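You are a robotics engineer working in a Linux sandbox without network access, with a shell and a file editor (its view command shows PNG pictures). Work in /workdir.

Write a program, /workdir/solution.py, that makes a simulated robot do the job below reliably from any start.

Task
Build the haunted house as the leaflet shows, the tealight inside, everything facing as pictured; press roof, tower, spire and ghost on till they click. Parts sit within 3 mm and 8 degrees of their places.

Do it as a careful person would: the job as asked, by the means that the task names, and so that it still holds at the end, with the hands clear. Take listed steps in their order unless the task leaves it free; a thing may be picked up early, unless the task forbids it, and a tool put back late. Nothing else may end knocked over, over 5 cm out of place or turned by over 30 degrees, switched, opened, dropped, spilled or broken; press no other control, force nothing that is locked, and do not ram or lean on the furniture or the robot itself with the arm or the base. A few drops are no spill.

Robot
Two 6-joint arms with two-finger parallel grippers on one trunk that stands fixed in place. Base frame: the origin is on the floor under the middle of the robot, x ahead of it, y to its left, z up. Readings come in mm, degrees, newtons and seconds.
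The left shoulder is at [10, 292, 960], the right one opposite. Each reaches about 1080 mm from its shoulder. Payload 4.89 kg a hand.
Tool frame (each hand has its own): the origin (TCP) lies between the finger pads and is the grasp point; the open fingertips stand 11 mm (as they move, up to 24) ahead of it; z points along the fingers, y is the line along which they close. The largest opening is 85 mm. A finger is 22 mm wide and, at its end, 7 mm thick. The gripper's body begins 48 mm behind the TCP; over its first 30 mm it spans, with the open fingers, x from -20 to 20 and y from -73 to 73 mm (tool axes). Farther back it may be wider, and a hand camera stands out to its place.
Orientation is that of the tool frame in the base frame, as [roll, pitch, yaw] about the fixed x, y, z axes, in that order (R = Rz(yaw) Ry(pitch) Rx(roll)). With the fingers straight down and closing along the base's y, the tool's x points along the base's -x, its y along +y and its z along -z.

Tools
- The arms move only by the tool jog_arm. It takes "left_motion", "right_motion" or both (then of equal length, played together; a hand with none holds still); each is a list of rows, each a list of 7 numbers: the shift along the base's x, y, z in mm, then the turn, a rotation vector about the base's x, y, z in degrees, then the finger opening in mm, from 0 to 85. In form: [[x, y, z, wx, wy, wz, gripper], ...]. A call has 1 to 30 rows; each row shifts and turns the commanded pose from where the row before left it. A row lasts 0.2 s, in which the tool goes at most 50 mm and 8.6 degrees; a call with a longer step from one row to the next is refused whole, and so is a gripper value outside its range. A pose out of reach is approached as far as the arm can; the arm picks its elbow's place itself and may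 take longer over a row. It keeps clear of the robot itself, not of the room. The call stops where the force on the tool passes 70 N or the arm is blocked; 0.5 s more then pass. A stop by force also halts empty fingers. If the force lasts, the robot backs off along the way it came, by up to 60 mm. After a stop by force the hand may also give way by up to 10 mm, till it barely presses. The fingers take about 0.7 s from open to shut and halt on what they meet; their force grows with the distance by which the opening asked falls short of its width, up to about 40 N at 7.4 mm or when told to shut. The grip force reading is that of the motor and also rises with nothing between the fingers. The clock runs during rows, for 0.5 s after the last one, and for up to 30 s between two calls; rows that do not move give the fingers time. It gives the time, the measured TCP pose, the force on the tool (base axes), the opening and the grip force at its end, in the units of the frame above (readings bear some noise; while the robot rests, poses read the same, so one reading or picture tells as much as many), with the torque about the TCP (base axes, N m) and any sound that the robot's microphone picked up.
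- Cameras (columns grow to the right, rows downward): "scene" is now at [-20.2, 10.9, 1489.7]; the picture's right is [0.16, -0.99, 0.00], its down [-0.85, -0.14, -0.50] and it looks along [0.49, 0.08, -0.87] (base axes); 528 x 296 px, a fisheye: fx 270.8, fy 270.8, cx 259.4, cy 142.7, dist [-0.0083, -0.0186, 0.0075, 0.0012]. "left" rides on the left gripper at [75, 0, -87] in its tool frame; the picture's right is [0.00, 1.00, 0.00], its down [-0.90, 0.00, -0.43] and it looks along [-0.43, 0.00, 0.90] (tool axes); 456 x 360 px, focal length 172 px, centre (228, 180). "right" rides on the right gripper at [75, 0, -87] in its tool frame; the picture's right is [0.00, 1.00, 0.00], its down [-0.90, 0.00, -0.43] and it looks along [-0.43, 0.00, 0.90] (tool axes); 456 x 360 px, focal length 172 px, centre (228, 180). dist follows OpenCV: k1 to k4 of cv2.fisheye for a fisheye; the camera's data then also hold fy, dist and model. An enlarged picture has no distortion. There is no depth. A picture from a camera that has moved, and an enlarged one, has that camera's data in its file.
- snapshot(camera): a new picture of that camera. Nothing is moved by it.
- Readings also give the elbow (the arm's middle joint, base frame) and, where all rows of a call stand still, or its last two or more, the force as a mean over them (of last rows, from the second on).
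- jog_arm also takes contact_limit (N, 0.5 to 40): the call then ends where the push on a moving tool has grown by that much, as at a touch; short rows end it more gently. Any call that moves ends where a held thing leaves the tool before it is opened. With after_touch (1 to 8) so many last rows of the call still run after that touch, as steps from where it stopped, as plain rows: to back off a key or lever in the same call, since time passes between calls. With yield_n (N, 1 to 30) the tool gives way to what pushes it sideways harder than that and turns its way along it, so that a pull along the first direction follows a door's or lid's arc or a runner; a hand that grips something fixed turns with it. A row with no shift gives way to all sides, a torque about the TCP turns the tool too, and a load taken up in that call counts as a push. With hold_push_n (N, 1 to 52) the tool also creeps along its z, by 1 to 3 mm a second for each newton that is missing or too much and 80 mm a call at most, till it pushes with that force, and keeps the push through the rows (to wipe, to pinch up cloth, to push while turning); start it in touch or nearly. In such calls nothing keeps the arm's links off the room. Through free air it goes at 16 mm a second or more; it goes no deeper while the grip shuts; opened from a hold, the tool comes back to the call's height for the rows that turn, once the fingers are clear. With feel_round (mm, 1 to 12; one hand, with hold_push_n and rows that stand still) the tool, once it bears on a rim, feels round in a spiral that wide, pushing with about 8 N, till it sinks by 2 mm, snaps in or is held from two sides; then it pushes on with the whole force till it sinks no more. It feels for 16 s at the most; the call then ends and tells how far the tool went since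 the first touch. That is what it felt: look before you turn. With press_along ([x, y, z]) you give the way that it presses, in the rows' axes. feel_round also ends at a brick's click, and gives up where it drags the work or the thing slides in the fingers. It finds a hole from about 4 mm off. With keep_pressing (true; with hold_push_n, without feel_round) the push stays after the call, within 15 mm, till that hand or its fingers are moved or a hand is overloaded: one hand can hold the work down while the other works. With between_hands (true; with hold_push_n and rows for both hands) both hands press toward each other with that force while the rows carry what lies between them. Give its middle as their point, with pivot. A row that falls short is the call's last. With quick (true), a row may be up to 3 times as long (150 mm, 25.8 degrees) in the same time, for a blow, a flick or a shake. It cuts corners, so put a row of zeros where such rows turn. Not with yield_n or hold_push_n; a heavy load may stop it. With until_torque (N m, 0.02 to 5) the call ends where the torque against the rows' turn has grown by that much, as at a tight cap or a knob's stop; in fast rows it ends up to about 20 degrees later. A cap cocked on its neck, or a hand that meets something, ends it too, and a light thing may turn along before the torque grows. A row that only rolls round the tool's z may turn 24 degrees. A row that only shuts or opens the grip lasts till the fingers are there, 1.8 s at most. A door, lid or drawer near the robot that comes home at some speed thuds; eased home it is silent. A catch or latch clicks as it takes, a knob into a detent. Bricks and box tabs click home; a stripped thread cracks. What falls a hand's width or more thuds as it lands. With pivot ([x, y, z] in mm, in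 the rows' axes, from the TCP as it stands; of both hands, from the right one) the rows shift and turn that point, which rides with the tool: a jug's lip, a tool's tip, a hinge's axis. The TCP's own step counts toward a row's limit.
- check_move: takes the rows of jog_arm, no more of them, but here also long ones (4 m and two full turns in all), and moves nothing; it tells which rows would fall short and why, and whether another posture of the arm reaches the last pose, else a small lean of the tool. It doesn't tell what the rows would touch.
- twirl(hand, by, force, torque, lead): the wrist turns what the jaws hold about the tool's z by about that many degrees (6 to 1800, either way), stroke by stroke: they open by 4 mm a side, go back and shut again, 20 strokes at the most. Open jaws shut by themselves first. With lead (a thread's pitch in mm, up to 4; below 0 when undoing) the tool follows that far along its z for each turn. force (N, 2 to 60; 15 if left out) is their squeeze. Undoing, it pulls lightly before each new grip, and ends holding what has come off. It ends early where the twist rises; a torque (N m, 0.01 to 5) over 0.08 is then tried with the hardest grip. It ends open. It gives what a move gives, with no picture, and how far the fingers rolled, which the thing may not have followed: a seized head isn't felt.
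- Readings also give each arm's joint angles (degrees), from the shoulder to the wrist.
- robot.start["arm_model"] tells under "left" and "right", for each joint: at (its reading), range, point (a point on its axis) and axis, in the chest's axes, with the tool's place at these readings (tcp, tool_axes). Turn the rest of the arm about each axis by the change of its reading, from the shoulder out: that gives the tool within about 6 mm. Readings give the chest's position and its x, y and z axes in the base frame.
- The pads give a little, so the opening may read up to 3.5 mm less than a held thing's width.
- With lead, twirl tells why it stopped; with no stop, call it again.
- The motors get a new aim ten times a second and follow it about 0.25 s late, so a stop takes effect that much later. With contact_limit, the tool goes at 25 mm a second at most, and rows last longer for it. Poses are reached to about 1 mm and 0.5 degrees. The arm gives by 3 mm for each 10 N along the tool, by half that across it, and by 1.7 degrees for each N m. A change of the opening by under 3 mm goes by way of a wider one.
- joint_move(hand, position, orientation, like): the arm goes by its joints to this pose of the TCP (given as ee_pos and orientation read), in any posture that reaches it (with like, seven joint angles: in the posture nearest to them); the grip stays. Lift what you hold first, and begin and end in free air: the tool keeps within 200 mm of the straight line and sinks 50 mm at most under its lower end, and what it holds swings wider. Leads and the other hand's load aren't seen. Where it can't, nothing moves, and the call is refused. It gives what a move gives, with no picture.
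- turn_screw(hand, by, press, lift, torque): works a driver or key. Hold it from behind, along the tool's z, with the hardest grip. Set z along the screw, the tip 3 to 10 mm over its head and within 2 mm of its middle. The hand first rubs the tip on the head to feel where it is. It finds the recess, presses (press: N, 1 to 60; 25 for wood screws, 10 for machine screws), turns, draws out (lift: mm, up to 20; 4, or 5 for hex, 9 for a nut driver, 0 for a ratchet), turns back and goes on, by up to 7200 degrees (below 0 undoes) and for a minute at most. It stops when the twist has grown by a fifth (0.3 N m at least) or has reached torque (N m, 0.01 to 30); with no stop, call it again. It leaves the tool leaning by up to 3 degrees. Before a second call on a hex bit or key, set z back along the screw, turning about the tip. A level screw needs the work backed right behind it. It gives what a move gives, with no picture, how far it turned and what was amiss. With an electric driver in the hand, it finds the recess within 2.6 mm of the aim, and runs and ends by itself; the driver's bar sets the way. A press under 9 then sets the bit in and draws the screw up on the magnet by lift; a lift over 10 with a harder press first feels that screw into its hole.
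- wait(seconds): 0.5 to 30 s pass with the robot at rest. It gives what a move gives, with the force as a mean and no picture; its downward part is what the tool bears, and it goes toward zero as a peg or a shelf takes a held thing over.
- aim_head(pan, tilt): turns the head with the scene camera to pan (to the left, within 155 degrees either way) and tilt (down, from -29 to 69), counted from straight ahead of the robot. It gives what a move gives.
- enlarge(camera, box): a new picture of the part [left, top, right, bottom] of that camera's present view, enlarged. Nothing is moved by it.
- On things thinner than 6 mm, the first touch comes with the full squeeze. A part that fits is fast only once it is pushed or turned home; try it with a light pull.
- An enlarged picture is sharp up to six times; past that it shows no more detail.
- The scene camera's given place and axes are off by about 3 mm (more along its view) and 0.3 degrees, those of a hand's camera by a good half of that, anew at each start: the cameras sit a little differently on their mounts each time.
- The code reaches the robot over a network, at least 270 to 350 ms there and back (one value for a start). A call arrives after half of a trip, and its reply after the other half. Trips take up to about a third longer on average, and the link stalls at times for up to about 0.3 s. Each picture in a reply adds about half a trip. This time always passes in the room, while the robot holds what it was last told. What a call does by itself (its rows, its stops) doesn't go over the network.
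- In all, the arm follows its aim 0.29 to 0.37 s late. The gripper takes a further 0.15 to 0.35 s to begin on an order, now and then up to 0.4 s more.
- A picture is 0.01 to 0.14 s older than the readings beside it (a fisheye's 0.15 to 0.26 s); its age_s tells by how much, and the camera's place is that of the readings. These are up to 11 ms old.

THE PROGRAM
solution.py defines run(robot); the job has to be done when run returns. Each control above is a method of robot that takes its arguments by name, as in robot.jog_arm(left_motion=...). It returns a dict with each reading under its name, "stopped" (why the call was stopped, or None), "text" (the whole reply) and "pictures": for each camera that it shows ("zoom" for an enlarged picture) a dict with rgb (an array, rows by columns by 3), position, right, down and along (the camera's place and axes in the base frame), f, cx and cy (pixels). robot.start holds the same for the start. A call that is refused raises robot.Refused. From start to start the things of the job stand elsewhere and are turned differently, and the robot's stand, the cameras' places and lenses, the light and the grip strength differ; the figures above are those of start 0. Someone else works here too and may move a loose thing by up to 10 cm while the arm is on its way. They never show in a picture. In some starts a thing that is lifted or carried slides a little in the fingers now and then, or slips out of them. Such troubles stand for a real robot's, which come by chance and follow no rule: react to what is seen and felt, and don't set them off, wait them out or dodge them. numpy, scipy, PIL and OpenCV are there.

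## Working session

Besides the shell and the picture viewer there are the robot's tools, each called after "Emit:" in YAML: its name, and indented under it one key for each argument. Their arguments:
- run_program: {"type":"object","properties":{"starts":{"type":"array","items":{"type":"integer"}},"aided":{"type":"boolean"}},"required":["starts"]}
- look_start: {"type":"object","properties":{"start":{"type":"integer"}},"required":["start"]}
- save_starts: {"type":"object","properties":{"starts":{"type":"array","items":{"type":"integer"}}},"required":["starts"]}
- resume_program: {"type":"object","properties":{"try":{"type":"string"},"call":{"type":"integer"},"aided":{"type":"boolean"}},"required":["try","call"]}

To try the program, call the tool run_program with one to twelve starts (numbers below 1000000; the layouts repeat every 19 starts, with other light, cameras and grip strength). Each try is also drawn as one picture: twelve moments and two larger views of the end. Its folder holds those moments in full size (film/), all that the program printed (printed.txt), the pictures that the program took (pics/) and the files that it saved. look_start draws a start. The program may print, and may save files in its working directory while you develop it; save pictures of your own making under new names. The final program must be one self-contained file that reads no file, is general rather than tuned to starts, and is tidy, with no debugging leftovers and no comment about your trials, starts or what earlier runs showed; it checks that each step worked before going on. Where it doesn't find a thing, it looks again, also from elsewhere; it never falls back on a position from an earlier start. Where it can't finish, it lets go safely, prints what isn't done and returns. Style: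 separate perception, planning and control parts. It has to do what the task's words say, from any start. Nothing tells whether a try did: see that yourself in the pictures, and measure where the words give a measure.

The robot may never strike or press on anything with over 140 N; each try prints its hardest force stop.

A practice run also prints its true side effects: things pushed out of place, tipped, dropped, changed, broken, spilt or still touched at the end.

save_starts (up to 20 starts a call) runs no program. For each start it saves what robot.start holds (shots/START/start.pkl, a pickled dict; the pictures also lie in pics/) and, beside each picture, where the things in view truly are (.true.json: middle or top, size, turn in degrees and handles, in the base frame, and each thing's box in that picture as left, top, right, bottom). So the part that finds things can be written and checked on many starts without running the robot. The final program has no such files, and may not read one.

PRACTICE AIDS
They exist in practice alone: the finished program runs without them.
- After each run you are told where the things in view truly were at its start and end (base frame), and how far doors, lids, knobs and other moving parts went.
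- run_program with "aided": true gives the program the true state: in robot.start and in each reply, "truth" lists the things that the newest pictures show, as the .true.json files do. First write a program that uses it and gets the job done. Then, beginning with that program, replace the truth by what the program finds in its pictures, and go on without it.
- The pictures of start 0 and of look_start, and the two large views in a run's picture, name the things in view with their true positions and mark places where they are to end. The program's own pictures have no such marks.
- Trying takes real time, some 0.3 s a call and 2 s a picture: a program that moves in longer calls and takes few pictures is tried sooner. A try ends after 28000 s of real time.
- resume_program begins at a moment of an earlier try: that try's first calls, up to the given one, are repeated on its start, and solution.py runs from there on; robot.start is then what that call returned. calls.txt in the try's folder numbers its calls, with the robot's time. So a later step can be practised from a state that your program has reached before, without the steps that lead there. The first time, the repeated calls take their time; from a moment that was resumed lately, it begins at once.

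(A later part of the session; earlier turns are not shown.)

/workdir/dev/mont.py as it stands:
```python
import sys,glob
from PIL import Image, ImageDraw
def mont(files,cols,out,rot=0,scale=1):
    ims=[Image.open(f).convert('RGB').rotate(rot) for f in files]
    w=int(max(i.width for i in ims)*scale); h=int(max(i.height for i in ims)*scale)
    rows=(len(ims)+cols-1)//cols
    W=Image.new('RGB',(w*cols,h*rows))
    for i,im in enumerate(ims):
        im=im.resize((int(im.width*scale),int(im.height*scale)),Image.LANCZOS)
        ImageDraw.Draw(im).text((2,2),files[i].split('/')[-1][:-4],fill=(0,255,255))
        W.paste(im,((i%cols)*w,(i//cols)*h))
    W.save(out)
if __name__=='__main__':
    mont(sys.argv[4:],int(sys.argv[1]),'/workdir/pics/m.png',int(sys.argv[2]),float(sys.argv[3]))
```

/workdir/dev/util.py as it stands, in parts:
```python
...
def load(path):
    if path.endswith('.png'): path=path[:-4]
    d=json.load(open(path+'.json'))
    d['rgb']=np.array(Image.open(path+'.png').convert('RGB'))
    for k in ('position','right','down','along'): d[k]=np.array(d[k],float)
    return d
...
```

View /workdir/pics/m.png

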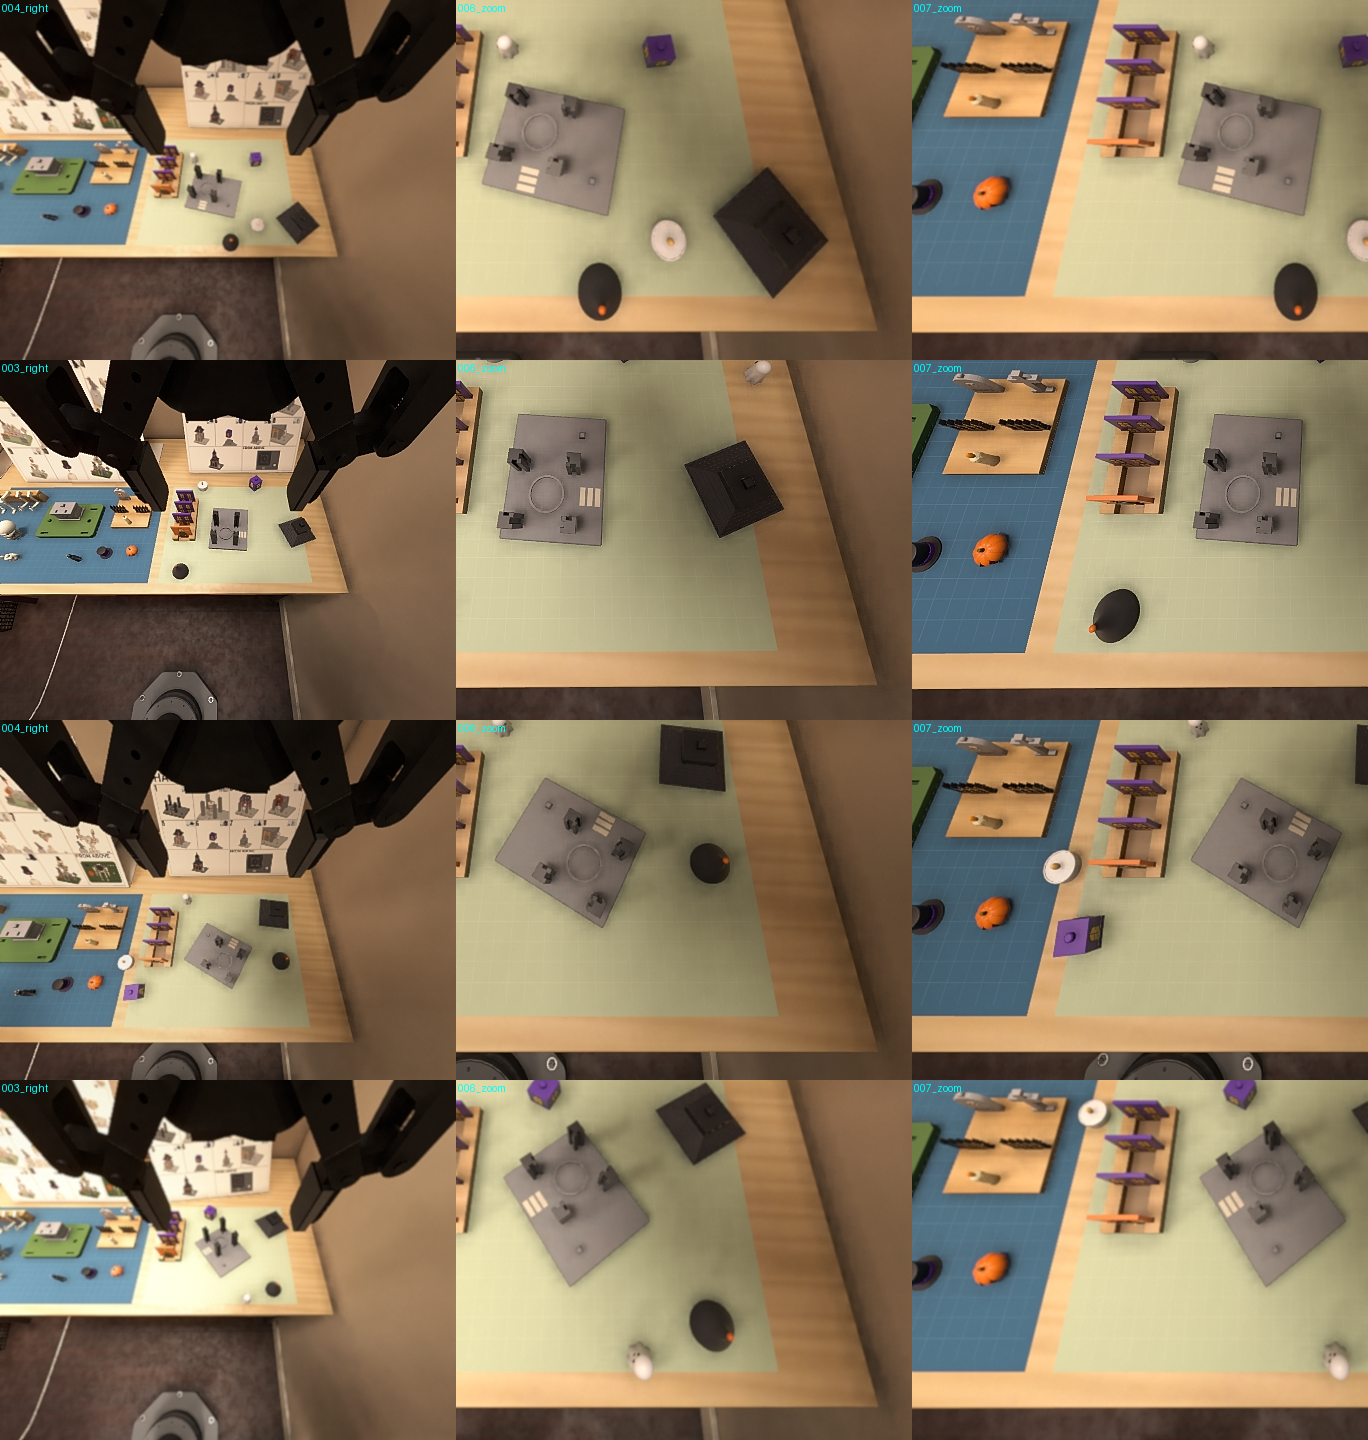

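```bash
cd /workdir && python3 dev/mont.py 3 180 1.2 runs/009_start1/pics/011_zoom.png runs/009_start1/pics/014_zoom.png runs/009_start1/pics/016_zoom.png && cp pics/m.png pics/m1.png && python3 dev/mont.py 3 180 1 $(for s in 12 15 16 18; do ls runs/009_start$s/pics/*.png | grep -v 000_ | head -3; done)
```

```text
(no output)
```

View /workdir/pics/m1.png

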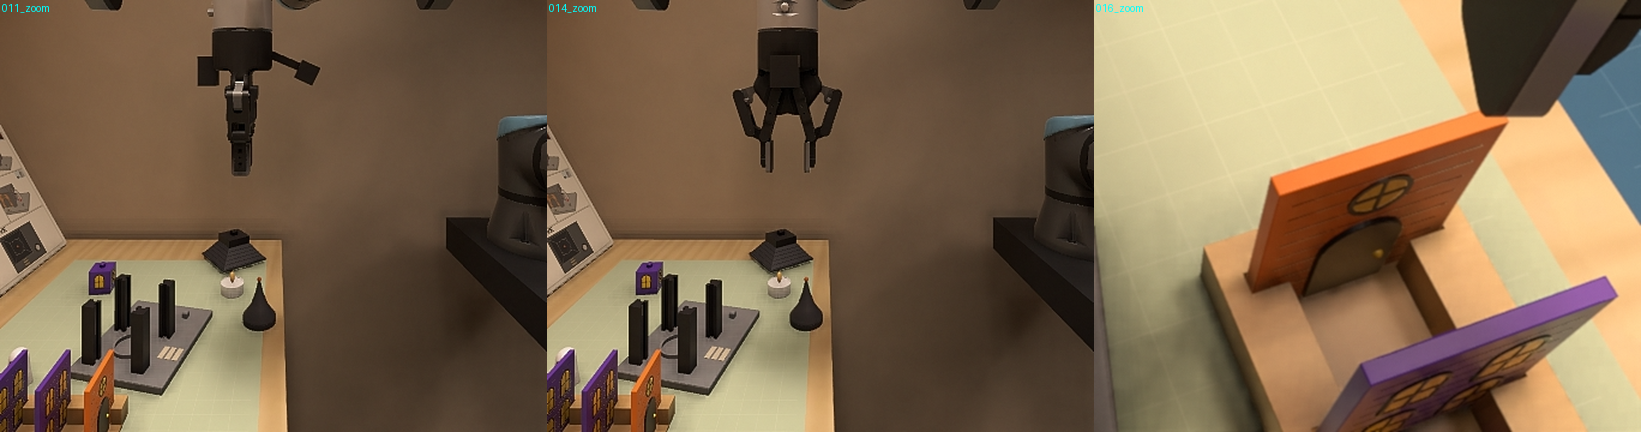

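View /workdir/pics/m.png

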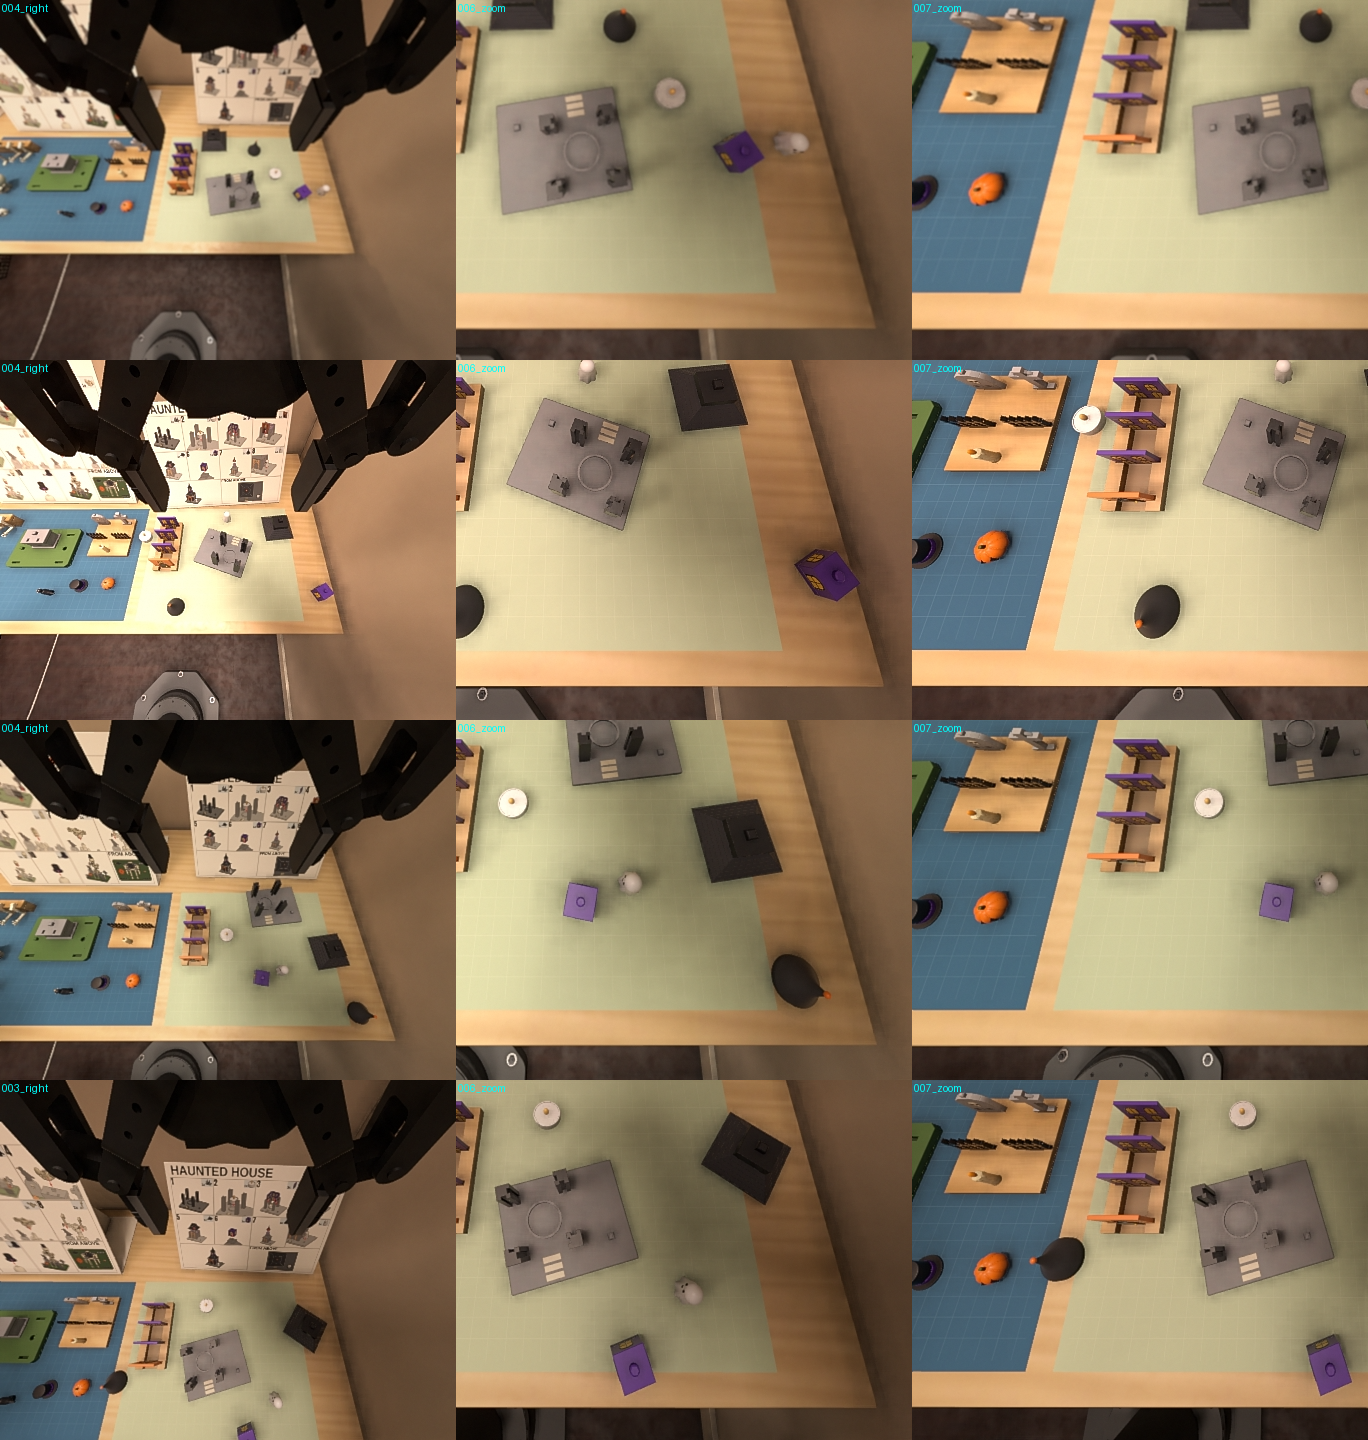

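```bash
cd /workdir && python3 - <<'E'
import json,glob,pickle,numpy as np
for s in range(19):
    th={}
    for f in glob.glob(f'shots/{s}/pics/*.true.json'):
        for t in json.load(open(f))['things']: th.setdefault(t['name'],t) if t['name']!='window wall' else None
    w=th['door wall']['centre']; wall=w[1]-512
    o=f"{s:2d} rack {w[0]:.0f},{w[1]:.0f} |"
    for n in ('house base','battery tealight','house roof','house tower','tower spire','yard ghost'):
        t=th.get(n)
        o+=f" {n.split()[-1][:3]} {t['centre'][0]:4.0f} {t['centre'][1]-wall:4.0f} {t['yaw']:4.0f} |" if t else ' ---- |'
    print(o)
d=pickle.load(open('shots/0/start.pkl','rb'))
print(d.keys()); print(json.dumps(d['arm_model']['right'],default=lambda x:np.round(x,3).tolist()))
print([k for k in th])
E
cat src/a_geometry.py src/b_fit.py dev/mech.py > solution.py
```

```text
 0 rack 689,-88 | bas  837  384   -1 | tea  588  522   43 | roo  654  395   57 | tow  677  257  -53 | spi  611  202  178 | gho  547  446  -19 |
 1 rack 688,-88 | bas  688  364 -102 | tea  589  234    7 | roo  599  114   34 | tow  807  226   96 | spi  542  312  -62 | gho  815  437 -174 |
 2 rack 739,-138 | bas  770  364   -4 | tea  952  464  146 | roo  755  137   20 | tow  956  263  -54 | spi  621  512 -177 | gho  912   74  109 |
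 3 rack 539,-88 | bas  561  347   61 | tea  536  603   10 | roo  684  174   83 | tow  464  558   96 | spi  541  170  133 | gho  729  452  -53 |
 4 rack 688,-188 | bas  735  380   92 | tea  610  525  158 | roo  776  166    0 | tow  592  207   70 | spi  643  103 -119 | gho  931  366    0 |
 5 rack 638,-88 | bas  788  367 -163 | tea  542  557  109 | roo  604  356 -149 | tow  610  209  100 | spi  729  211  -93 | gho  684  103    4 |
 6 rack 739,-88 | bas  765  341 -144 | tea  880  593  169 | roo  869  164 -151 | tow  911  386 -119 | spi  629  185 -124 | gho  599  268  136 |
 7 rack 739,-88 | bas  740  331  -84 | tea  795  192   92 | roo  894  291  -74 | tow  655  498  156 | spi  656  110  126 | gho  823   76   40 |
 8 rack 539,-188 | bas  634  301  178 | tea  439  116   16 | roo  592  138   45 | tow  487  351   85 | spi  435  490 -144 | gho  399  366 -130 |
 9 rack 688,-138 | bas  702  352 -107 | tea  636  125   75 | roo  845  110 -158 | tow  567  420 -156 | spi  641  204  -75 | gho  863  290  100 |
10 rack 689,-88 | bas  743  357   91 | tea  606  508 -116 | roo  745  164   84 | tow  584  120  124 | spi  609  326 -160 | gho  851  429  -37 |
11 rack 639,-88 | bas  696  344  -91 | tea  837  404   37 | roo  645  190 -176 | tow  819  226   44 | spi  530  261  -94 | gho  564  565  125 |
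12 rack 689,-138 | bas  683  354  100 | tea  747  213   69 | roo  883  418   91 | tow  676  140  118 | spi  844  275  120 | gho  686   70 -105 |
13 rack 739,-88 | bas  853  317   -5 | tea  614  356  126 | roo  794  140  179 | tow  881  194   -5 | spi  705  389 -124 | gho  786  427   76 |
14 rack 639,-88 | bas  671  326  143 | tea  487  434   73 | roo  795  138   68 | tow  590  175   18 | spi  515  143   94 | gho  527  279 -106 |
15 rack 639,-88 | bas  687  336   70 | tea  738  593   64 | roo  773  157 -174 | tow  560   61   28 | spi  522  468   33 | gho  810  327  117 |
16 rack 538,-188 | bas  704  275  -83 | tea  608  424 -177 | roo  563  133  -82 | tow  493  333 -101 | spi  414   93  -31 | gho  512  273  162 |
17 rack 689,-88 | bas  819  324   21 | tea  626  466 -172 | roo  747  143  -80 | tow  654  195  -45 | spi  621  361   25 | gho  574  202    1 |
18 rack 439,-88 | bas  437  353  -75 | tea  580  382  145 | roo  522  106  145 | tow  299  278  109 | spi  396  593  -34 | gho  363  208  146 |
dict_keys(['stopped', 'text', 't', 'left_ee_pos', 'left_orientation', 'left_wrist_force', 'left_ft_torque', 'left_gripper_width', 'left_finger_force', 'left_joint angles', 'left_elbow', 'right_ee_pos', 'right_orientation', 'right_wrist_force', 'right_ft_torque', 'right_gripper_width', 'right_finger_force', 'right_joint angles', 'right_elbow', 'chest position', 'chest axes', 'head pan, tilt', 'pictures', 'arm_model'])
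{"at": [-17.39, -11.04, 0.0, 115.49, 104.45, 90.0, -17.39], "range": [[-170.0, 170.0], [-95.0, 112.0], [0.0, 0.0], [2.0, 164.0], [-66.0, 273.0], [-170.0, 170.0], [-175.0, 175.0]], "point": [[60.0, -420.0, 0.0], [101.2, -288.3, 0.0], [101.2, -288.3, 0.0], [-15.5, -389.0, 417.1], [346.7, -502.4, 319.3], [384.7, -381.2, 319.3], [480.1, -411.1, 219.3]], "axis": [[0.0, 0.0, 1.0], [0.2988, 0.9543, 0.0], [0.0, 0.0, 0.0], [0.2988, 0.9543, 0.0], [-0.2988, -0.9543, 0.0], [-0.9543, 0.2988, 0.0], [0.0, 0.0, -1.0]], "slides": [false, false, false, false, false, false, false], "tcp": [480.1, -411.1, 77.3], "tool_axes": [[-1.0, 0.0, 0.0], [0.0, 1.0, 0.0], [0.0, 0.0, -1.0]]}
['house base', 'door wall', 'battery tealight', 'house roof', 'house tower', 'tower spire', 'yard ghost', 'grave cross', 'picket fence', 'gravestone', 'toy candle', 'grinning pumpkin']
```

Emit:
run_program:
  starts: [0]
  aided: true

```text
start 0: the program ran to its end; ended at 493 s after 262 calls; force stops 0; side effects: none; picture: runs/010_start0/film.png
truly, at the start (base frame, mm): house base middle [837.0, -216.0, 780.0], turned -1.0 degrees; door wall middle [689.0, -88.0, 778.0], turned -90.0 degrees; window wall middle [734.0, -88.0, 778.0], turned -90.0 degrees; window wall middle [779.0, -88.0, 778.0], turned -90.0 degrees; window wall middle [824.0, -88.0, 778.0], turned -90.0 degrees; battery tealight middle [588.0, -78.0, 757.0], turned 43.0 degrees; house roof middle [654.0, -205.0, 768.0], turned 57.0 degrees; house tower middle [677.0, -343.0, 762.0], turned -53.0 degrees; tower spire middle [611.0, -398.0, 770.0], turned 178.0 degrees; yard ghost middle [547.0, -154.0, 761.0], turned -19.0 degrees; grinning pumpkin middle [636.0, 72.0, 755.0], turned -76.0 degrees; toy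 candle middle [738.0, 102.0, 770.0], turned -90.0 degrees; top hat middle [631.0, 157.0, 753.0], turned -90.0 degrees; picket fence middle [781.0, 64.0, 766.0], turned -90.0 degrees; picket fence middle [781.0, 140.0, 766.0], turned -90.0 degrees; grave cross middle [836.0, 64.0, 779.0], turned -90.0 degrees
truly, at the end (base frame, mm): house base middle [836.0, -214.0, 780.0], turned 0.0 degrees; door wall middle [812.0, -237.0, 785.0], turned 0.0 degrees; window wall middle [779.0, -204.0, 785.0], turned -90.0 degrees; window wall middle [812.0, -171.0, 785.0], turned -180.0 degrees; window wall middle [845.0, -204.0, 785.0], turned -90.0 degrees; battery tealight middle [812.0, -203.0, 767.0], turned 43.0 degrees; house roof middle [812.0, -204.0, 842.0], turned 90.0 degrees; house tower middle [812.0, -204.0, 885.0], turned -90.0 degrees; tower spire middle [812.0, -204.0, 931.0], turned 179.0 degrees; yard ghost middle [888.0, -245.0, 771.0], turned -2.0 degrees; leaflet middle [1061.0, -275.0, 873.0], turned -90.0 degrees; grave cross middle [836.0, 64.0, 779.0], turned -90.0 degrees; picket fence middle [781.0, 64.0, 766.0], turned -90.0 degrees; toy candle middle [738.0, 102.0, 770.0], turned -90.0 degrees; gravestone middle [836.0, 140.0, 776.0], turned -90.0 degrees; raven middle [610.0, 234.0, 757.0], turned -102.0 degrees
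0.0, -0.2, 0.4] [547.1, -153.5, 773.2]
   mount [0.26, 0.31, -0.03, -0.1, -0.04, -0.03]
inhand ghost q 0.9 change [1.47, -0.13, -2.82, -0.09, -1.34, 0.08]
   TRUTH yard ghost [547.0, -153.0, 785.0] -19.0 1 [764.0, 806.0]
   jog 460.5 {} [878.1, -243.2, 1012.4] [-0.4, 0.1, -0.9] [-0.02, 0.01, -0.03] 25.6 None ['right hand out of reach, approached as far as the arm can: row 13 (row 13: joint 6 at its end (1 is at the shoulder); short by 8.0 mm and 1.0 degrees)']
   mount [0.3, 0.7, 0.12, 0.03, -0.05, 0.02]
inhand ghost q 0.89 change [0.31, -0.03, -0.55, 0.18, -1.11, 0.06]
   mount [0.3, 0.83, 0.07, 0.03, -0.05, 0.02]
refit base [836.36, -215.59, 740.07] -0.54 q 0.94 change [0.85, 1.31, -0.0, 0.0, -0.0, -0.17]
   settle [0.12, -0.51, 0.25] [0.41, -0.05, 1.61]
   settle [0.52, -2.16, -0.05] [0.51, -0.05, 1.11]
   settle [0.52, -2.16, -0.05] [0.51, -0.05, 1.11]
   jog 475.9 {} [885.2, -243.8, 789.9] [-0.3, -0.8, 1.1] [-0.04, 0.01, -0.02] 25.6 None ['right hand out of reach, approached as far as the arm can: row 1 (row 1: joint 6 at its end (1 is at the shoulder); short by 4.0 mm and 2.0 degrees)']
   settle [0.52, -2.16, -0.05] [0.51, -0.05, 1.11]
   settle [0.52, -2.16, -0.05] [0.51, -0.05, 1.11]
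   jog 478.7 {} [885.2, -243.8, 789.9] [0.3, -1.2, 0.7] [-0.02, 0.0, 0.03] 25.6 None ['right hand out of reach, approached as far as the arm can: row 1 (row 1: joint 6 at its end (1 is at the shoulder); short by 3.0 mm and 1.0 degrees)']
   settle [0.46, -2.15, -0.05] [0.51, 0.05, 1.11]
   TRUTH yard ghost [887.0, -245.0, 778.0] -2.0 2 [756.0, 799.0]
   jog 482.4 {'contact_limit': 5} [884.9, -244.7, 782.8] [0.4, -0.1, 0.4] [0.12, 0.09, -0.02] 25.6 stopped in row 6 (right hand): the force on the tool changed by as much as was asked; the commanded pose now lies on the row's line, as far along as the tool got ['heard: snap', "stopped in row 6 (right hand): the force on the tool changed by as much as was asked; the commanded pose now lies on the row's line, as far along as the tool got"]
down [-0.97, 1.61, 2.93, 0.19, 0.34, -1.59]
   jog 485.4 {'hold_push_n': 25} [885.4, -244.7, 782.6] [-8.6, -2.3, 25.2] [0.15, 0.2, 0.0] 25.6 None []
pressed [-0.21, 1.66, 2.76, 0.28, -0.16, -1.58]
   TRUTH yard ghost [887.0, -245.0, 771.0] -2.0 0 [750.0, 791.0]
   TRUTH house base [835.0, -214.0, 780.0] 0.0 0 [740.0, 820.0]
   mount [0.31, 0.27, -0.41, -0.02, -0.09, -0.02]
result 0.79 [-0.37, 1.78, 1.18, -0.24, 0.01, -0.54]
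   TRUTH yard ghost [888.0, -245.0, 771.0] -2.0 0 [750.0, 791.0]
```

```bash
cd /workdir && grep -v "mount\|settle" runs/010_start0/printed.txt | cut -c1-260 | sed 's/stopped in row.*as far along as the tool got/STOP/'
```

```text
calib [836.68, -215.93, 740.07, 0.0, 0.0, -1.22] 0.94 [-0.4, 0.41, 2.67, 0.07, -0.05, -0.05]
===== tealight 27.6
refit tealight [587.58, -77.99, 740.0] 0.0 q 0.85 change [-0.42, 0.01, -0.0, 0.0, -0.0, 0.0]
   jog 38.1 {'contact_limit': 8} [587.8, -77.6, 768.9] [-0.1, -0.5, -0.1] [0.0, 0.05, 0.02] 52.1 None []
gripped 37.4 40.3 [0.0, 0.4, 0.6] [587.8, -77.6, 769.0]
inhand tealight q 0.83 change [-0.79, -0.19, 1.08, -0.13, -1.12, 0.01]
   TRUTH battery tealight [588.0, -78.0, 783.0] 43.0 0 [766.0, 801.0]
inhand tealight q 0.78 change [0.15, -0.07, -0.59, 0.01, 0.36, 0.0]
refit base [836.71, -216.08, 740.07] -1.22 q 0.93 change [0.04, -0.15, 0.0, 0.0, 0.0, -0.01]
   TRUTH battery tealight [813.0, -205.0, 774.0] 41.0 1 [756.0, 791.0]
   jog 60.8 {'contact_limit': 5} [812.9, -204.6, 779.1] [0.1, -0.5, 0.7] [0.0, 0.01, -0.02] 37.4 STOP [
down [0.28, 0.37, -0.48, -0.38, -0.25, -0.18]
   TRUTH battery tealight [813.0, -205.0, 767.0] 41.0 1 [750.0, 785.0]
   TRUTH house base [837.0, -216.0, 780.0] -1.0 0 [740.0, 820.0]
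result 0.83 [-0.59, 0.83, 0.45, -0.15, -0.16, -0.0]
   TRUTH battery tealight [813.0, -205.0, 767.0] 41.0 0 [750.0, 784.0]
===== window wall 66.6
refit window wall [822.96, -88.04, 743.0] -90.07 q 0.84 change [0.04, -1.04, -0.0, 0.0, -0.0, -0.07]
   jog 79.5 {'contact_limit': 8} [822.3, -88.3, 817.8] [0.6, -0.3, -0.5] [-0.03, -0.02, -0.02] 21.9 None []
gripped 4.9 36.7 [-0.1, 0.1, 0.1] [823.2, -88.0, 816.9]
inhand window wall q 0.95 change [0.07, 0.01, -0.11, -0.29, -0.63, 0.09]
   TRUTH window wall [734.0, -88.0, 778.0] -90.0 0 [743.0, 813.0]
   TRUTH window wall [779.0, -88.0, 778.0] -90.0 0 [743.0, 813.0]
   TRUTH window wall [823.0, -88.0, 803.0] -90.0 0 [768.0, 838.0]
inhand window wall q 0.85 change [-0.47, -0.0, 0.58, -0.09, 0.1, 0.09]
refit base [836.57, -215.55, 740.07] -1.21 q 0.95 change [-0.15, 0.53, 0.0, 0.0, 0.0, 0.01]
   TRUTH window wall [734.0, -88.0, 778.0] -90.0 0 [743.0, 813.0]
   TRUTH window wall [779.0, -88.0, 778.0] -90.0 0 [743.0, 813.0]
   TRUTH window wall [846.0, -206.0, 859.0] -91.0 0 [824.0, 894.0]
   jog 109.9 {'contact_limit': 5} [846.3, -205.3, 824.3] [-0.2, -0.7, 0.7] [-0.02, 0.0, -0.01] 4.9 None []
   jog 111.6 {'contact_limit': 5} [845.8, -205.6, 824.2] [0.7, 0.3, 0.9] [0.1, -0.02, -0.01] 4.9 STOP [
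down [-0.41, 0.01, -0.24, 0.22, 0.04, 0.06]
   TRUTH window wall [734.0, -88.0, 778.0] -90.0 0 [743.0, 813.0]
   TRUTH window wall [779.0, -88.0, 778.0] -90.0 0 [743.0, 813.0]
   TRUTH window wall [846.0, -206.0, 785.0] -91.0 1 [750.0, 820.0]
   TRUTH house base [837.0, -216.0, 780.0] -1.0 0 [740.0, 820.0]
result 0.98 [0.34, -0.2, -0.46, 0.06, 0.01, 0.16]
   TRUTH window wall [734.0, -88.0, 778.0] -90.0 0 [743.0, 813.0]
   TRUTH window wall [779.0, -88.0, 778.0] -90.0 0 [743.0, 813.0]
   TRUTH window wall [846.0, -206.0, 785.0] -91.0 0 [750.0, 820.0]
===== window wall 118.5
refit window wall [778.19, -87.92, 743.0] -90.08 q 0.78 change [-0.08, -0.81, -0.0, 0.0, -0.0, -0.08]
   jog 127.2 {'contact_limit': 8} [779.3, -88.7, 816.7] [0.5, 0.0, 0.4] [0.0, -0.02, 0.01] 22.4 None []
gripped 4.7 37.0 [1.0, -0.5, 0.4] [777.5, -89.0, 817.5]
inhand window wall q 0.94 change [0.5, 0.2, 0.18, 0.13, -0.51, 0.4]
   TRUTH window wall [734.0, -88.0, 778.0] -90.0 0 [743.0, 813.0]
   TRUTH window wall [778.0, -87.0, 803.0] -90.0 0 [768.0, 838.0]
   TRUTH window wall [846.0, -206.0, 785.0] -91.0 0 [750.0, 820.0]
inhand window wall q 1.0 change [-0.21, -0.19, 0.92, -0.03, -0.02, -0.31]
refit base [836.06, -216.02, 740.07] -0.62 q 0.95 change [-0.5, -0.48, 0.0, -0.0, 0.0, 0.6]
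   TRUTH window wall [734.0, -88.0, 778.0] -90.0 0 [743.0, 813.0]
   TRUTH window wall [813.0, -173.0, 858.0] 179.0 1 [823.0, 894.0]
   TRUTH window wall [846.0, -206.0, 785.0] -91.0 0 [750.0, 820.0]
   jog 164.3 {'contact_limit': 5} [811.7, -173.5, 824.6] [-0.7, -0.9, 0.5] [-0.01, -0.02, -0.01] 4.7 None []
   jog 166.3 {'contact_limit': 5} [812.7, -173.4, 824.5] [-0.3, -0.4, 1.1] [-0.02, -0.05, 0.01] 4.7 stopped in row 5 (right hand): the force on the tool changed by as much as was asked; the commanded pose now lies on the row's line, as far along as the tool go
down [-0.85, 0.33, -1.16, -0.21, 0.03, -0.06]
   TRUTH window wall [734.0, -88.0, 778.0] -90.0 0 [743.0, 813.0]
   TRUTH window wall [813.0, -173.0, 785.0] 179.0 1 [750.0, 820.0]
   TRUTH window wall [846.0, -207.0, 785.0] -91.0 0 [750.0, 820.0]
   TRUTH house base [837.0, -216.0, 780.0] -1.0 0 [740.0, 820.0]
result 1.0 [-0.0, 0.24, -0.2, -0.07, 0.01, -0.04]
   TRUTH window wall [734.0, -88.0, 778.0] -90.0 0 [743.0, 813.0]
   TRUTH window wall [813.0, -173.0, 785.0] 179.0 0 [750.0, 820.0]
   TRUTH window wall [846.0, -207.0, 785.0] -91.0 0 [750.0, 820.0]
===== window wall 172.5
refit window wall [733.09, -88.47, 743.0] -90.12 q 0.82 change [0.47, -0.91, 0.0, 0.0, 0.0, -0.12]
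   jog 183.6 {'contact_limit': 8} [733.6, -88.2, 817.4] [0.6, -0.5, -0.1] [0.01, 0.01, 0.01] 22.2 None []
gripped 4.7 37.7 [-0.4, 0.3, -0.3] [733.6, -88.2, 817.5]
inhand window wall q 0.92 change [-0.5, 0.14, -0.31, 0.03, -0.3, 0.32]
   TRUTH window wall [733.0, -88.0, 804.0] -90.0 0 [769.0, 839.0]
   TRUTH window wall [813.0, -173.0, 785.0] 179.0 0 [750.0, 820.0]
   TRUTH window wall [846.0, -207.0, 785.0] -91.0 0 [750.0, 820.0]
inhand window wall q 0.73 change [-0.5, 0.02, 0.77, -0.1, -0.14, 0.12]
refit base [836.04, -216.21, 740.07] -0.64 q 0.92 change [-0.02, -0.19, 0.0, 0.0, 0.0, -0.03]
   TRUTH window wall [779.0, -207.0, 859.0] -90.0 0 [824.0, 894.0]
   TRUTH window wall [813.0, -173.0, 785.0] 179.0 0 [750.0, 820.0]
   TRUTH window wall [846.0, -207.0, 785.0] -91.0 0 [750.0, 820.0]
   jog 205.9 {'contact_limit': 5} [778.9, -206.0, 824.9] [-0.5, 0.4, 0.4] [-0.02, -0.01, 0.0] 4.7 None []
   jog 207.9 {'contact_limit': 5} [779.0, -206.0, 824.8] [-1.1, -0.6, 4.5] [0.06, 0.04, -0.01] 4.7 None []
down [-0.47, -0.38, -0.23, -0.07, 0.23, -0.01]
   TRUTH window wall [779.0, -206.0, 785.0] -90.0 0 [750.0, 820.0]
   TRUTH window wall [812.0, -173.0, 785.0] 180.0 0 [750.0, 820.0]
   TRUTH window wall [845.0, -207.0, 785.0] -90.0 0 [750.0, 820.0]
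   TRUTH house base [836.0, -216.0, 780.0] 0.0 0 [740.0, 820.0]
result 0.92 [0.28, -0.41, 0.15, 0.12, 0.2, -0.05]
   TRUTH window wall [779.0, -206.0, 785.0] -90.0 0 [750.0, 820.0]
   TRUTH window wall [812.0, -173.0, 785.0] 180.0 0 [750.0, 820.0]
   TRUTH window wall [845.0, -207.0, 785.0] -90.0 0 [750.0, 820.0]
===== door wall 214.3
refit door wall [687.86, -89.82, 743.0] -90.08 q 0.88 change [1.82, -1.14, 0.0, -0.0, -0.0, -0.08]
   jog 229.6 {'contact_limit': 8} [689.1, -89.3, 817.3] [0.5, -0.6, 0.1] [0.01, -0.02, 0.01] 22.1 None []
gripped 4.8 37.4 [2.0, -0.5, -0.5] [687.6, -90.6, 816.2]
inhand door wall q 0.99 change [1.01, -0.29, 0.82, -0.21, 0.04, -0.3]
   TRUTH door wall [687.0, -87.0, 803.0] -90.0 0 [768.0, 838.0]
inhand door wall q 0.99 change [1.08, 0.16, -0.32, 0.05, -0.52, 0.23]
refit base [835.33, -216.74, 740.07] -0.58 q 0.89 change [-0.71, -0.54, -0.0, 0.0, -0.0, 0.06]
   TRUTH door wall [812.0, -240.0, 859.0] 0.0 1 [824.0, 894.0]
   jog 264.9 {'contact_limit': 5} [815.1, -239.1, 824.4] [0.5, 0.4, -0.1] [0.01, -0.02, 0.0] 4.8 None []
   jog 266.4 {'contact_limit': 5} [814.9, -238.6, 823.4] [-0.2, -0.3, -0.5] [0.0, -0.02, 0.01] 4.8 STOP
down [0.77, 0.71, -0.36, -0.04, 0.01, 0.06]
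   TRUTH door wall [812.0, -239.0, 785.0] 0.0 1 [750.0, 820.0]
   TRUTH house base [836.0, -216.0, 780.0] -1.0 0 [740.0, 820.0]
result 1.0 [0.28, 0.43, 0.34, -0.13, 0.07, -0.02]
   TRUTH door wall [812.0, -239.0, 785.0] -1.0 0 [750.0, 820.0]
===== roof 272.8
refit roof [653.54, -204.44, 740.0] 56.79 q 0.88 change [0.22, 0.69, 0.0, 0.0, -0.0, -0.21]
   jog 282.0 {'contact_limit': 8} [650.4, -204.9, 797.9] [0.1, -0.4, -0.1] [0.01, -0.01, -0.02] 62.3 None []
gripped 44.1 40.2 [0.1, -0.5, -0.1] [654.3, -205.0, 798.9]
inhand roof q 0.95 change [-0.74, -0.47, 0.57, 0.02, 1.34, -0.05]
   TRUTH house roof [654.0, -205.0, 794.0] 57.0 0 [765.0, 822.0]
inhand roof q 0.95 change [0.02, 0.12, -0.23, -0.21, -0.89, -0.06]
refit base [835.85, -216.5, 740.07] -0.63 q 0.94 change [0.52, 0.25, 0.0, 0.0, 0.0, -0.05]
   TRUTH house roof [812.0, -205.0, 851.0] 89.0 1 [822.0, 881.0]
   jog 313.3 {'contact_limit': 5} [811.8, -205.3, 872.9] [1.0, 0.6, 2.7] [0.08, 0.25, -0.03] 44.1 None ['heard: snap']
down [0.73, 0.52, -0.4, 0.24, -0.19, -0.07]
   jog 316.3 {'hold_push_n': 25} [812.0, -205.2, 872.7] [-0.4, -1.6, 24.6] [0.02, 0.36, 0.05] 44.1 None []
pressed [0.83, 0.01, -0.6, -0.06, -0.19, -0.07]
   TRUTH house roof [812.0, -205.0, 842.0] 89.0 0 [814.0, 871.0]
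   TRUTH house base [836.0, -215.0, 780.0] 0.0 0 [740.0, 820.0]
result 0.95 [1.1, -0.31, -0.23, 0.0, 0.02, -0.43]
   TRUTH house roof [812.0, -205.0, 842.0] 89.0 0 [814.0, 871.0]
===== tower 322.3
refit tower [676.12, -342.59, 740.0] -52.75 q 1.0 change [-0.86, -0.45, 0.0, 0.0, -0.0, 0.25]
   jog 332.8 {'contact_limit': 8} [673.9, -340.9, 764.0] [0.4, -1.0, 0.1] [-0.01, 0.04, -0.03] 52.0 None []
gripped 34.0 39.8 [-0.2, 0.0, -0.2] [675.7, -343.8, 773.4]
inhand tower q 0.94 change [-0.06, 0.23, 0.46, 0.09, 0.01, -0.11]
   TRUTH house tower [678.0, -342.0, 787.0] -52.0 0 [765.0, 810.0]
   TRUTH tower spire [611.0, -398.0, 770.0] 178.0 0 [740.0, 800.0]
inhand tower q 0.97 change [0.64, -0.32, -0.4, -0.01, 0.6, -0.16]
refit base [835.57, -215.63, 740.07] -0.64 q 0.92 change [-0.29, 0.86, 0.0, -0.0, 0.0, -0.01]
   jog 353.1 {} [810.6, -205.5, 896.7] [0.2, -1.7, 3.4] [0.03, 0.17, 0.02] 34.0 None ['heard: snap']
   TRUTH house tower [813.0, -205.0, 897.0] -90.0 0 [875.0, 920.0]
   TRUTH tower spire [611.0, -398.0, 770.0] 178.0 0 [740.0, 800.0]
   jog 364.4 {'contact_limit': 5} [811.2, -206.5, 896.4] [-0.1, -1.2, -0.8] [-0.01, 0.01, -0.02] 34.0 None []
down [1.3, -0.0, -0.14, -0.31, -0.08, 0.15]
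   jog 367.4 {'hold_push_n': 25} [811.3, -206.4, 896.3] [-3.4, -1.4, 20.5] [0.01, 0.3, 0.01] 34.0 None []
pressed [1.14, 0.16, -0.24, -0.21, 0.02, 0.15]
   TRUTH house tower [812.0, -206.0, 885.0] -90.0 0 [863.0, 908.0]
   TRUTH tower spire [611.0, -398.0, 770.0] 178.0 0 [740.0, 800.0]
   TRUTH house base [836.0, -217.0, 780.0] 0.0 0 [740.0, 820.0]
result 0.99 [1.13, 0.06, 0.56, 0.35, 0.03, 0.05]
   TRUTH house tower [812.0, -206.0, 885.0] -90.0 0 [863.0, 908.0]
   TRUTH tower spire [611.0, -398.0, 770.0] 178.0 0 [740.0, 800.0]
===== spire 373.9
refit spire [610.18, -398.31, 740.0] -1.0 q 0.79 change [-0.82, -0.31, -0.0, -0.0, 0.0, -1.0]
   jog 385.1 {'contact_limit': 8} [610.4, -396.9, 757.8] [-0.5, 1.3, 1.0] [-0.04, -0.03, -0.01] 64.5 stopped in row 2 (right hand): the force on the tool changed by as much as was asked; the commanded pose now lies on the row's line, as far along as the tool g
gripped 46.9 39.2 [0.0, 0.1, -0.4] [610.1, -398.2, 762.3]
inhand spire q 0.77 change [-0.42, -0.23, 0.18, -0.18, 0.03, -0.02]
   TRUTH tower spire [610.0, -397.0, 795.0] 178.0 0 [765.0, 825.0]
inhand spire q 0.73 change [0.04, -0.08, 0.19, -0.05, 0.07, -0.0]
refit base [835.51, -216.89, 740.07] -0.37 q 0.83 change [-0.05, -1.25, 0.0, -0.0, -0.0, 0.27]
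   TRUTH tower spire [812.0, -206.0, 943.0] 178.0 0 [912.0, 973.0]
   jog 416.8 {'contact_limit': 5} [811.6, -205.7, 923.0] [-0.7, -1.9, 2.3] [-0.1, 0.02, -0.03] 46.9 None ['heard: snap']
down [0.51, 0.72, -0.74, 0.03, -0.0, -0.11]
   jog 419.8 {'hold_push_n': 25} [811.7, -205.6, 922.8] [-4.2, -1.5, 24.4] [-0.06, 0.06, -0.02] 46.9 None []
pressed [0.77, 0.86, -0.93, 0.13, -0.4, -0.11]
   TRUTH tower spire [812.0, -206.0, 931.0] 178.0 0 [901.0, 961.0]
   TRUTH house base [836.0, -216.0, 780.0] 0.0 0 [740.0, 820.0]
result 0.85 [0.62, 0.97, 0.17, -0.02, 0.11, -0.0]
   TRUTH tower spire [813.0, -206.0, 931.0] 178.0 0 [901.0, 961.0]
===== ghost 426.5
refit ghost [547.09, -153.52, 740.0] -19.59 q 0.61 change [-0.07, 0.48, 0.0, -0.0, -0.0, -0.59]
   jog 443.8 {'contact_limit': 8} [547.1, -153.4, 762.7] [-0.3, -0.2, 0.5] [0.02, -0.02, 0.0] 42.1 None []
gripped 25.6 39.7 [0.0, -0.2, 0.4] [547.1, -153.5, 773.2]
inhand ghost q 0.9 change [1.47, -0.13, -2.82, -0.09, -1.34, 0.08]
   TRUTH yard ghost [547.0, -153.0, 785.0] -19.0 1 [764.0, 806.0]
   jog 460.5 {} [878.1, -243.2, 1012.4] [-0.4, 0.1, -0.9] [-0.02, 0.01, -0.03] 25.6 None ['right hand out of reach, approached as far as the arm can: row 13 (row 13: joint 6 at its end (1 is at the shoulder); short by 8.0 mm and 1.0 degrees)']
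inhand ghost q 0.89 change [0.31, -0.03, -0.55, 0.18, -1.11, 0.06]
refit base [836.36, -215.59, 740.07] -0.54 q 0.94 change [0.85, 1.31, -0.0, 0.0, -0.0, -0.17]
   jog 475.9 {} [885.2, -243.8, 789.9] [-0.3, -0.8, 1.1] [-0.04, 0.01, -0.02] 25.6 None ['right hand out of reach, approached as far as the arm can: row 1 (row 1: joint 6 at its end (1 is at the shoulder); short by 4.0 mm and 2.0 degrees)']
   jog 478.7 {} [885.2, -243.8, 789.9] [0.3, -1.2, 0.7] [-0.02, 0.0, 0.03] 25.6 None ['right hand out of reach, approached as far as the arm can: row 1 (row 1: joint 6 at its end (1 is at the shoulder); short by 3.0 mm and 1.0 degrees)']
   TRUTH yard ghost [887.0, -245.0, 778.0] -2.0 2 [756.0, 799.0]
   jog 482.4 {'contact_limit': 5} [884.9, -244.7, 782.8] [0.4, -0.1, 0.4] [0.12, 0.09, -0.02] 25.6 STOP
down [-0.97, 1.61, 2.93, 0.19, 0.34, -1.59]
   jog 485.4 {'hold_push_n': 25} [885.4, -244.7, 782.6] [-8.6, -2.3, 25.2] [0.15, 0.2, 0.0] 25.6 None []
pressed [-0.21, 1.66, 2.76, 0.28, -0.16, -1.58]
   TRUTH yard ghost [887.0, -245.0, 771.0] -2.0 0 [750.0, 791.0]
   TRUTH house base [835.0, -214.0, 780.0] 0.0 0 [740.0, 820.0]
result 0.79 [-0.37, 1.78, 1.18, -0.24, 0.01, -0.54]
   TRUTH yard ghost [888.0, -245.0, 771.0] -2.0 0 [750.0, 791.0]
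```

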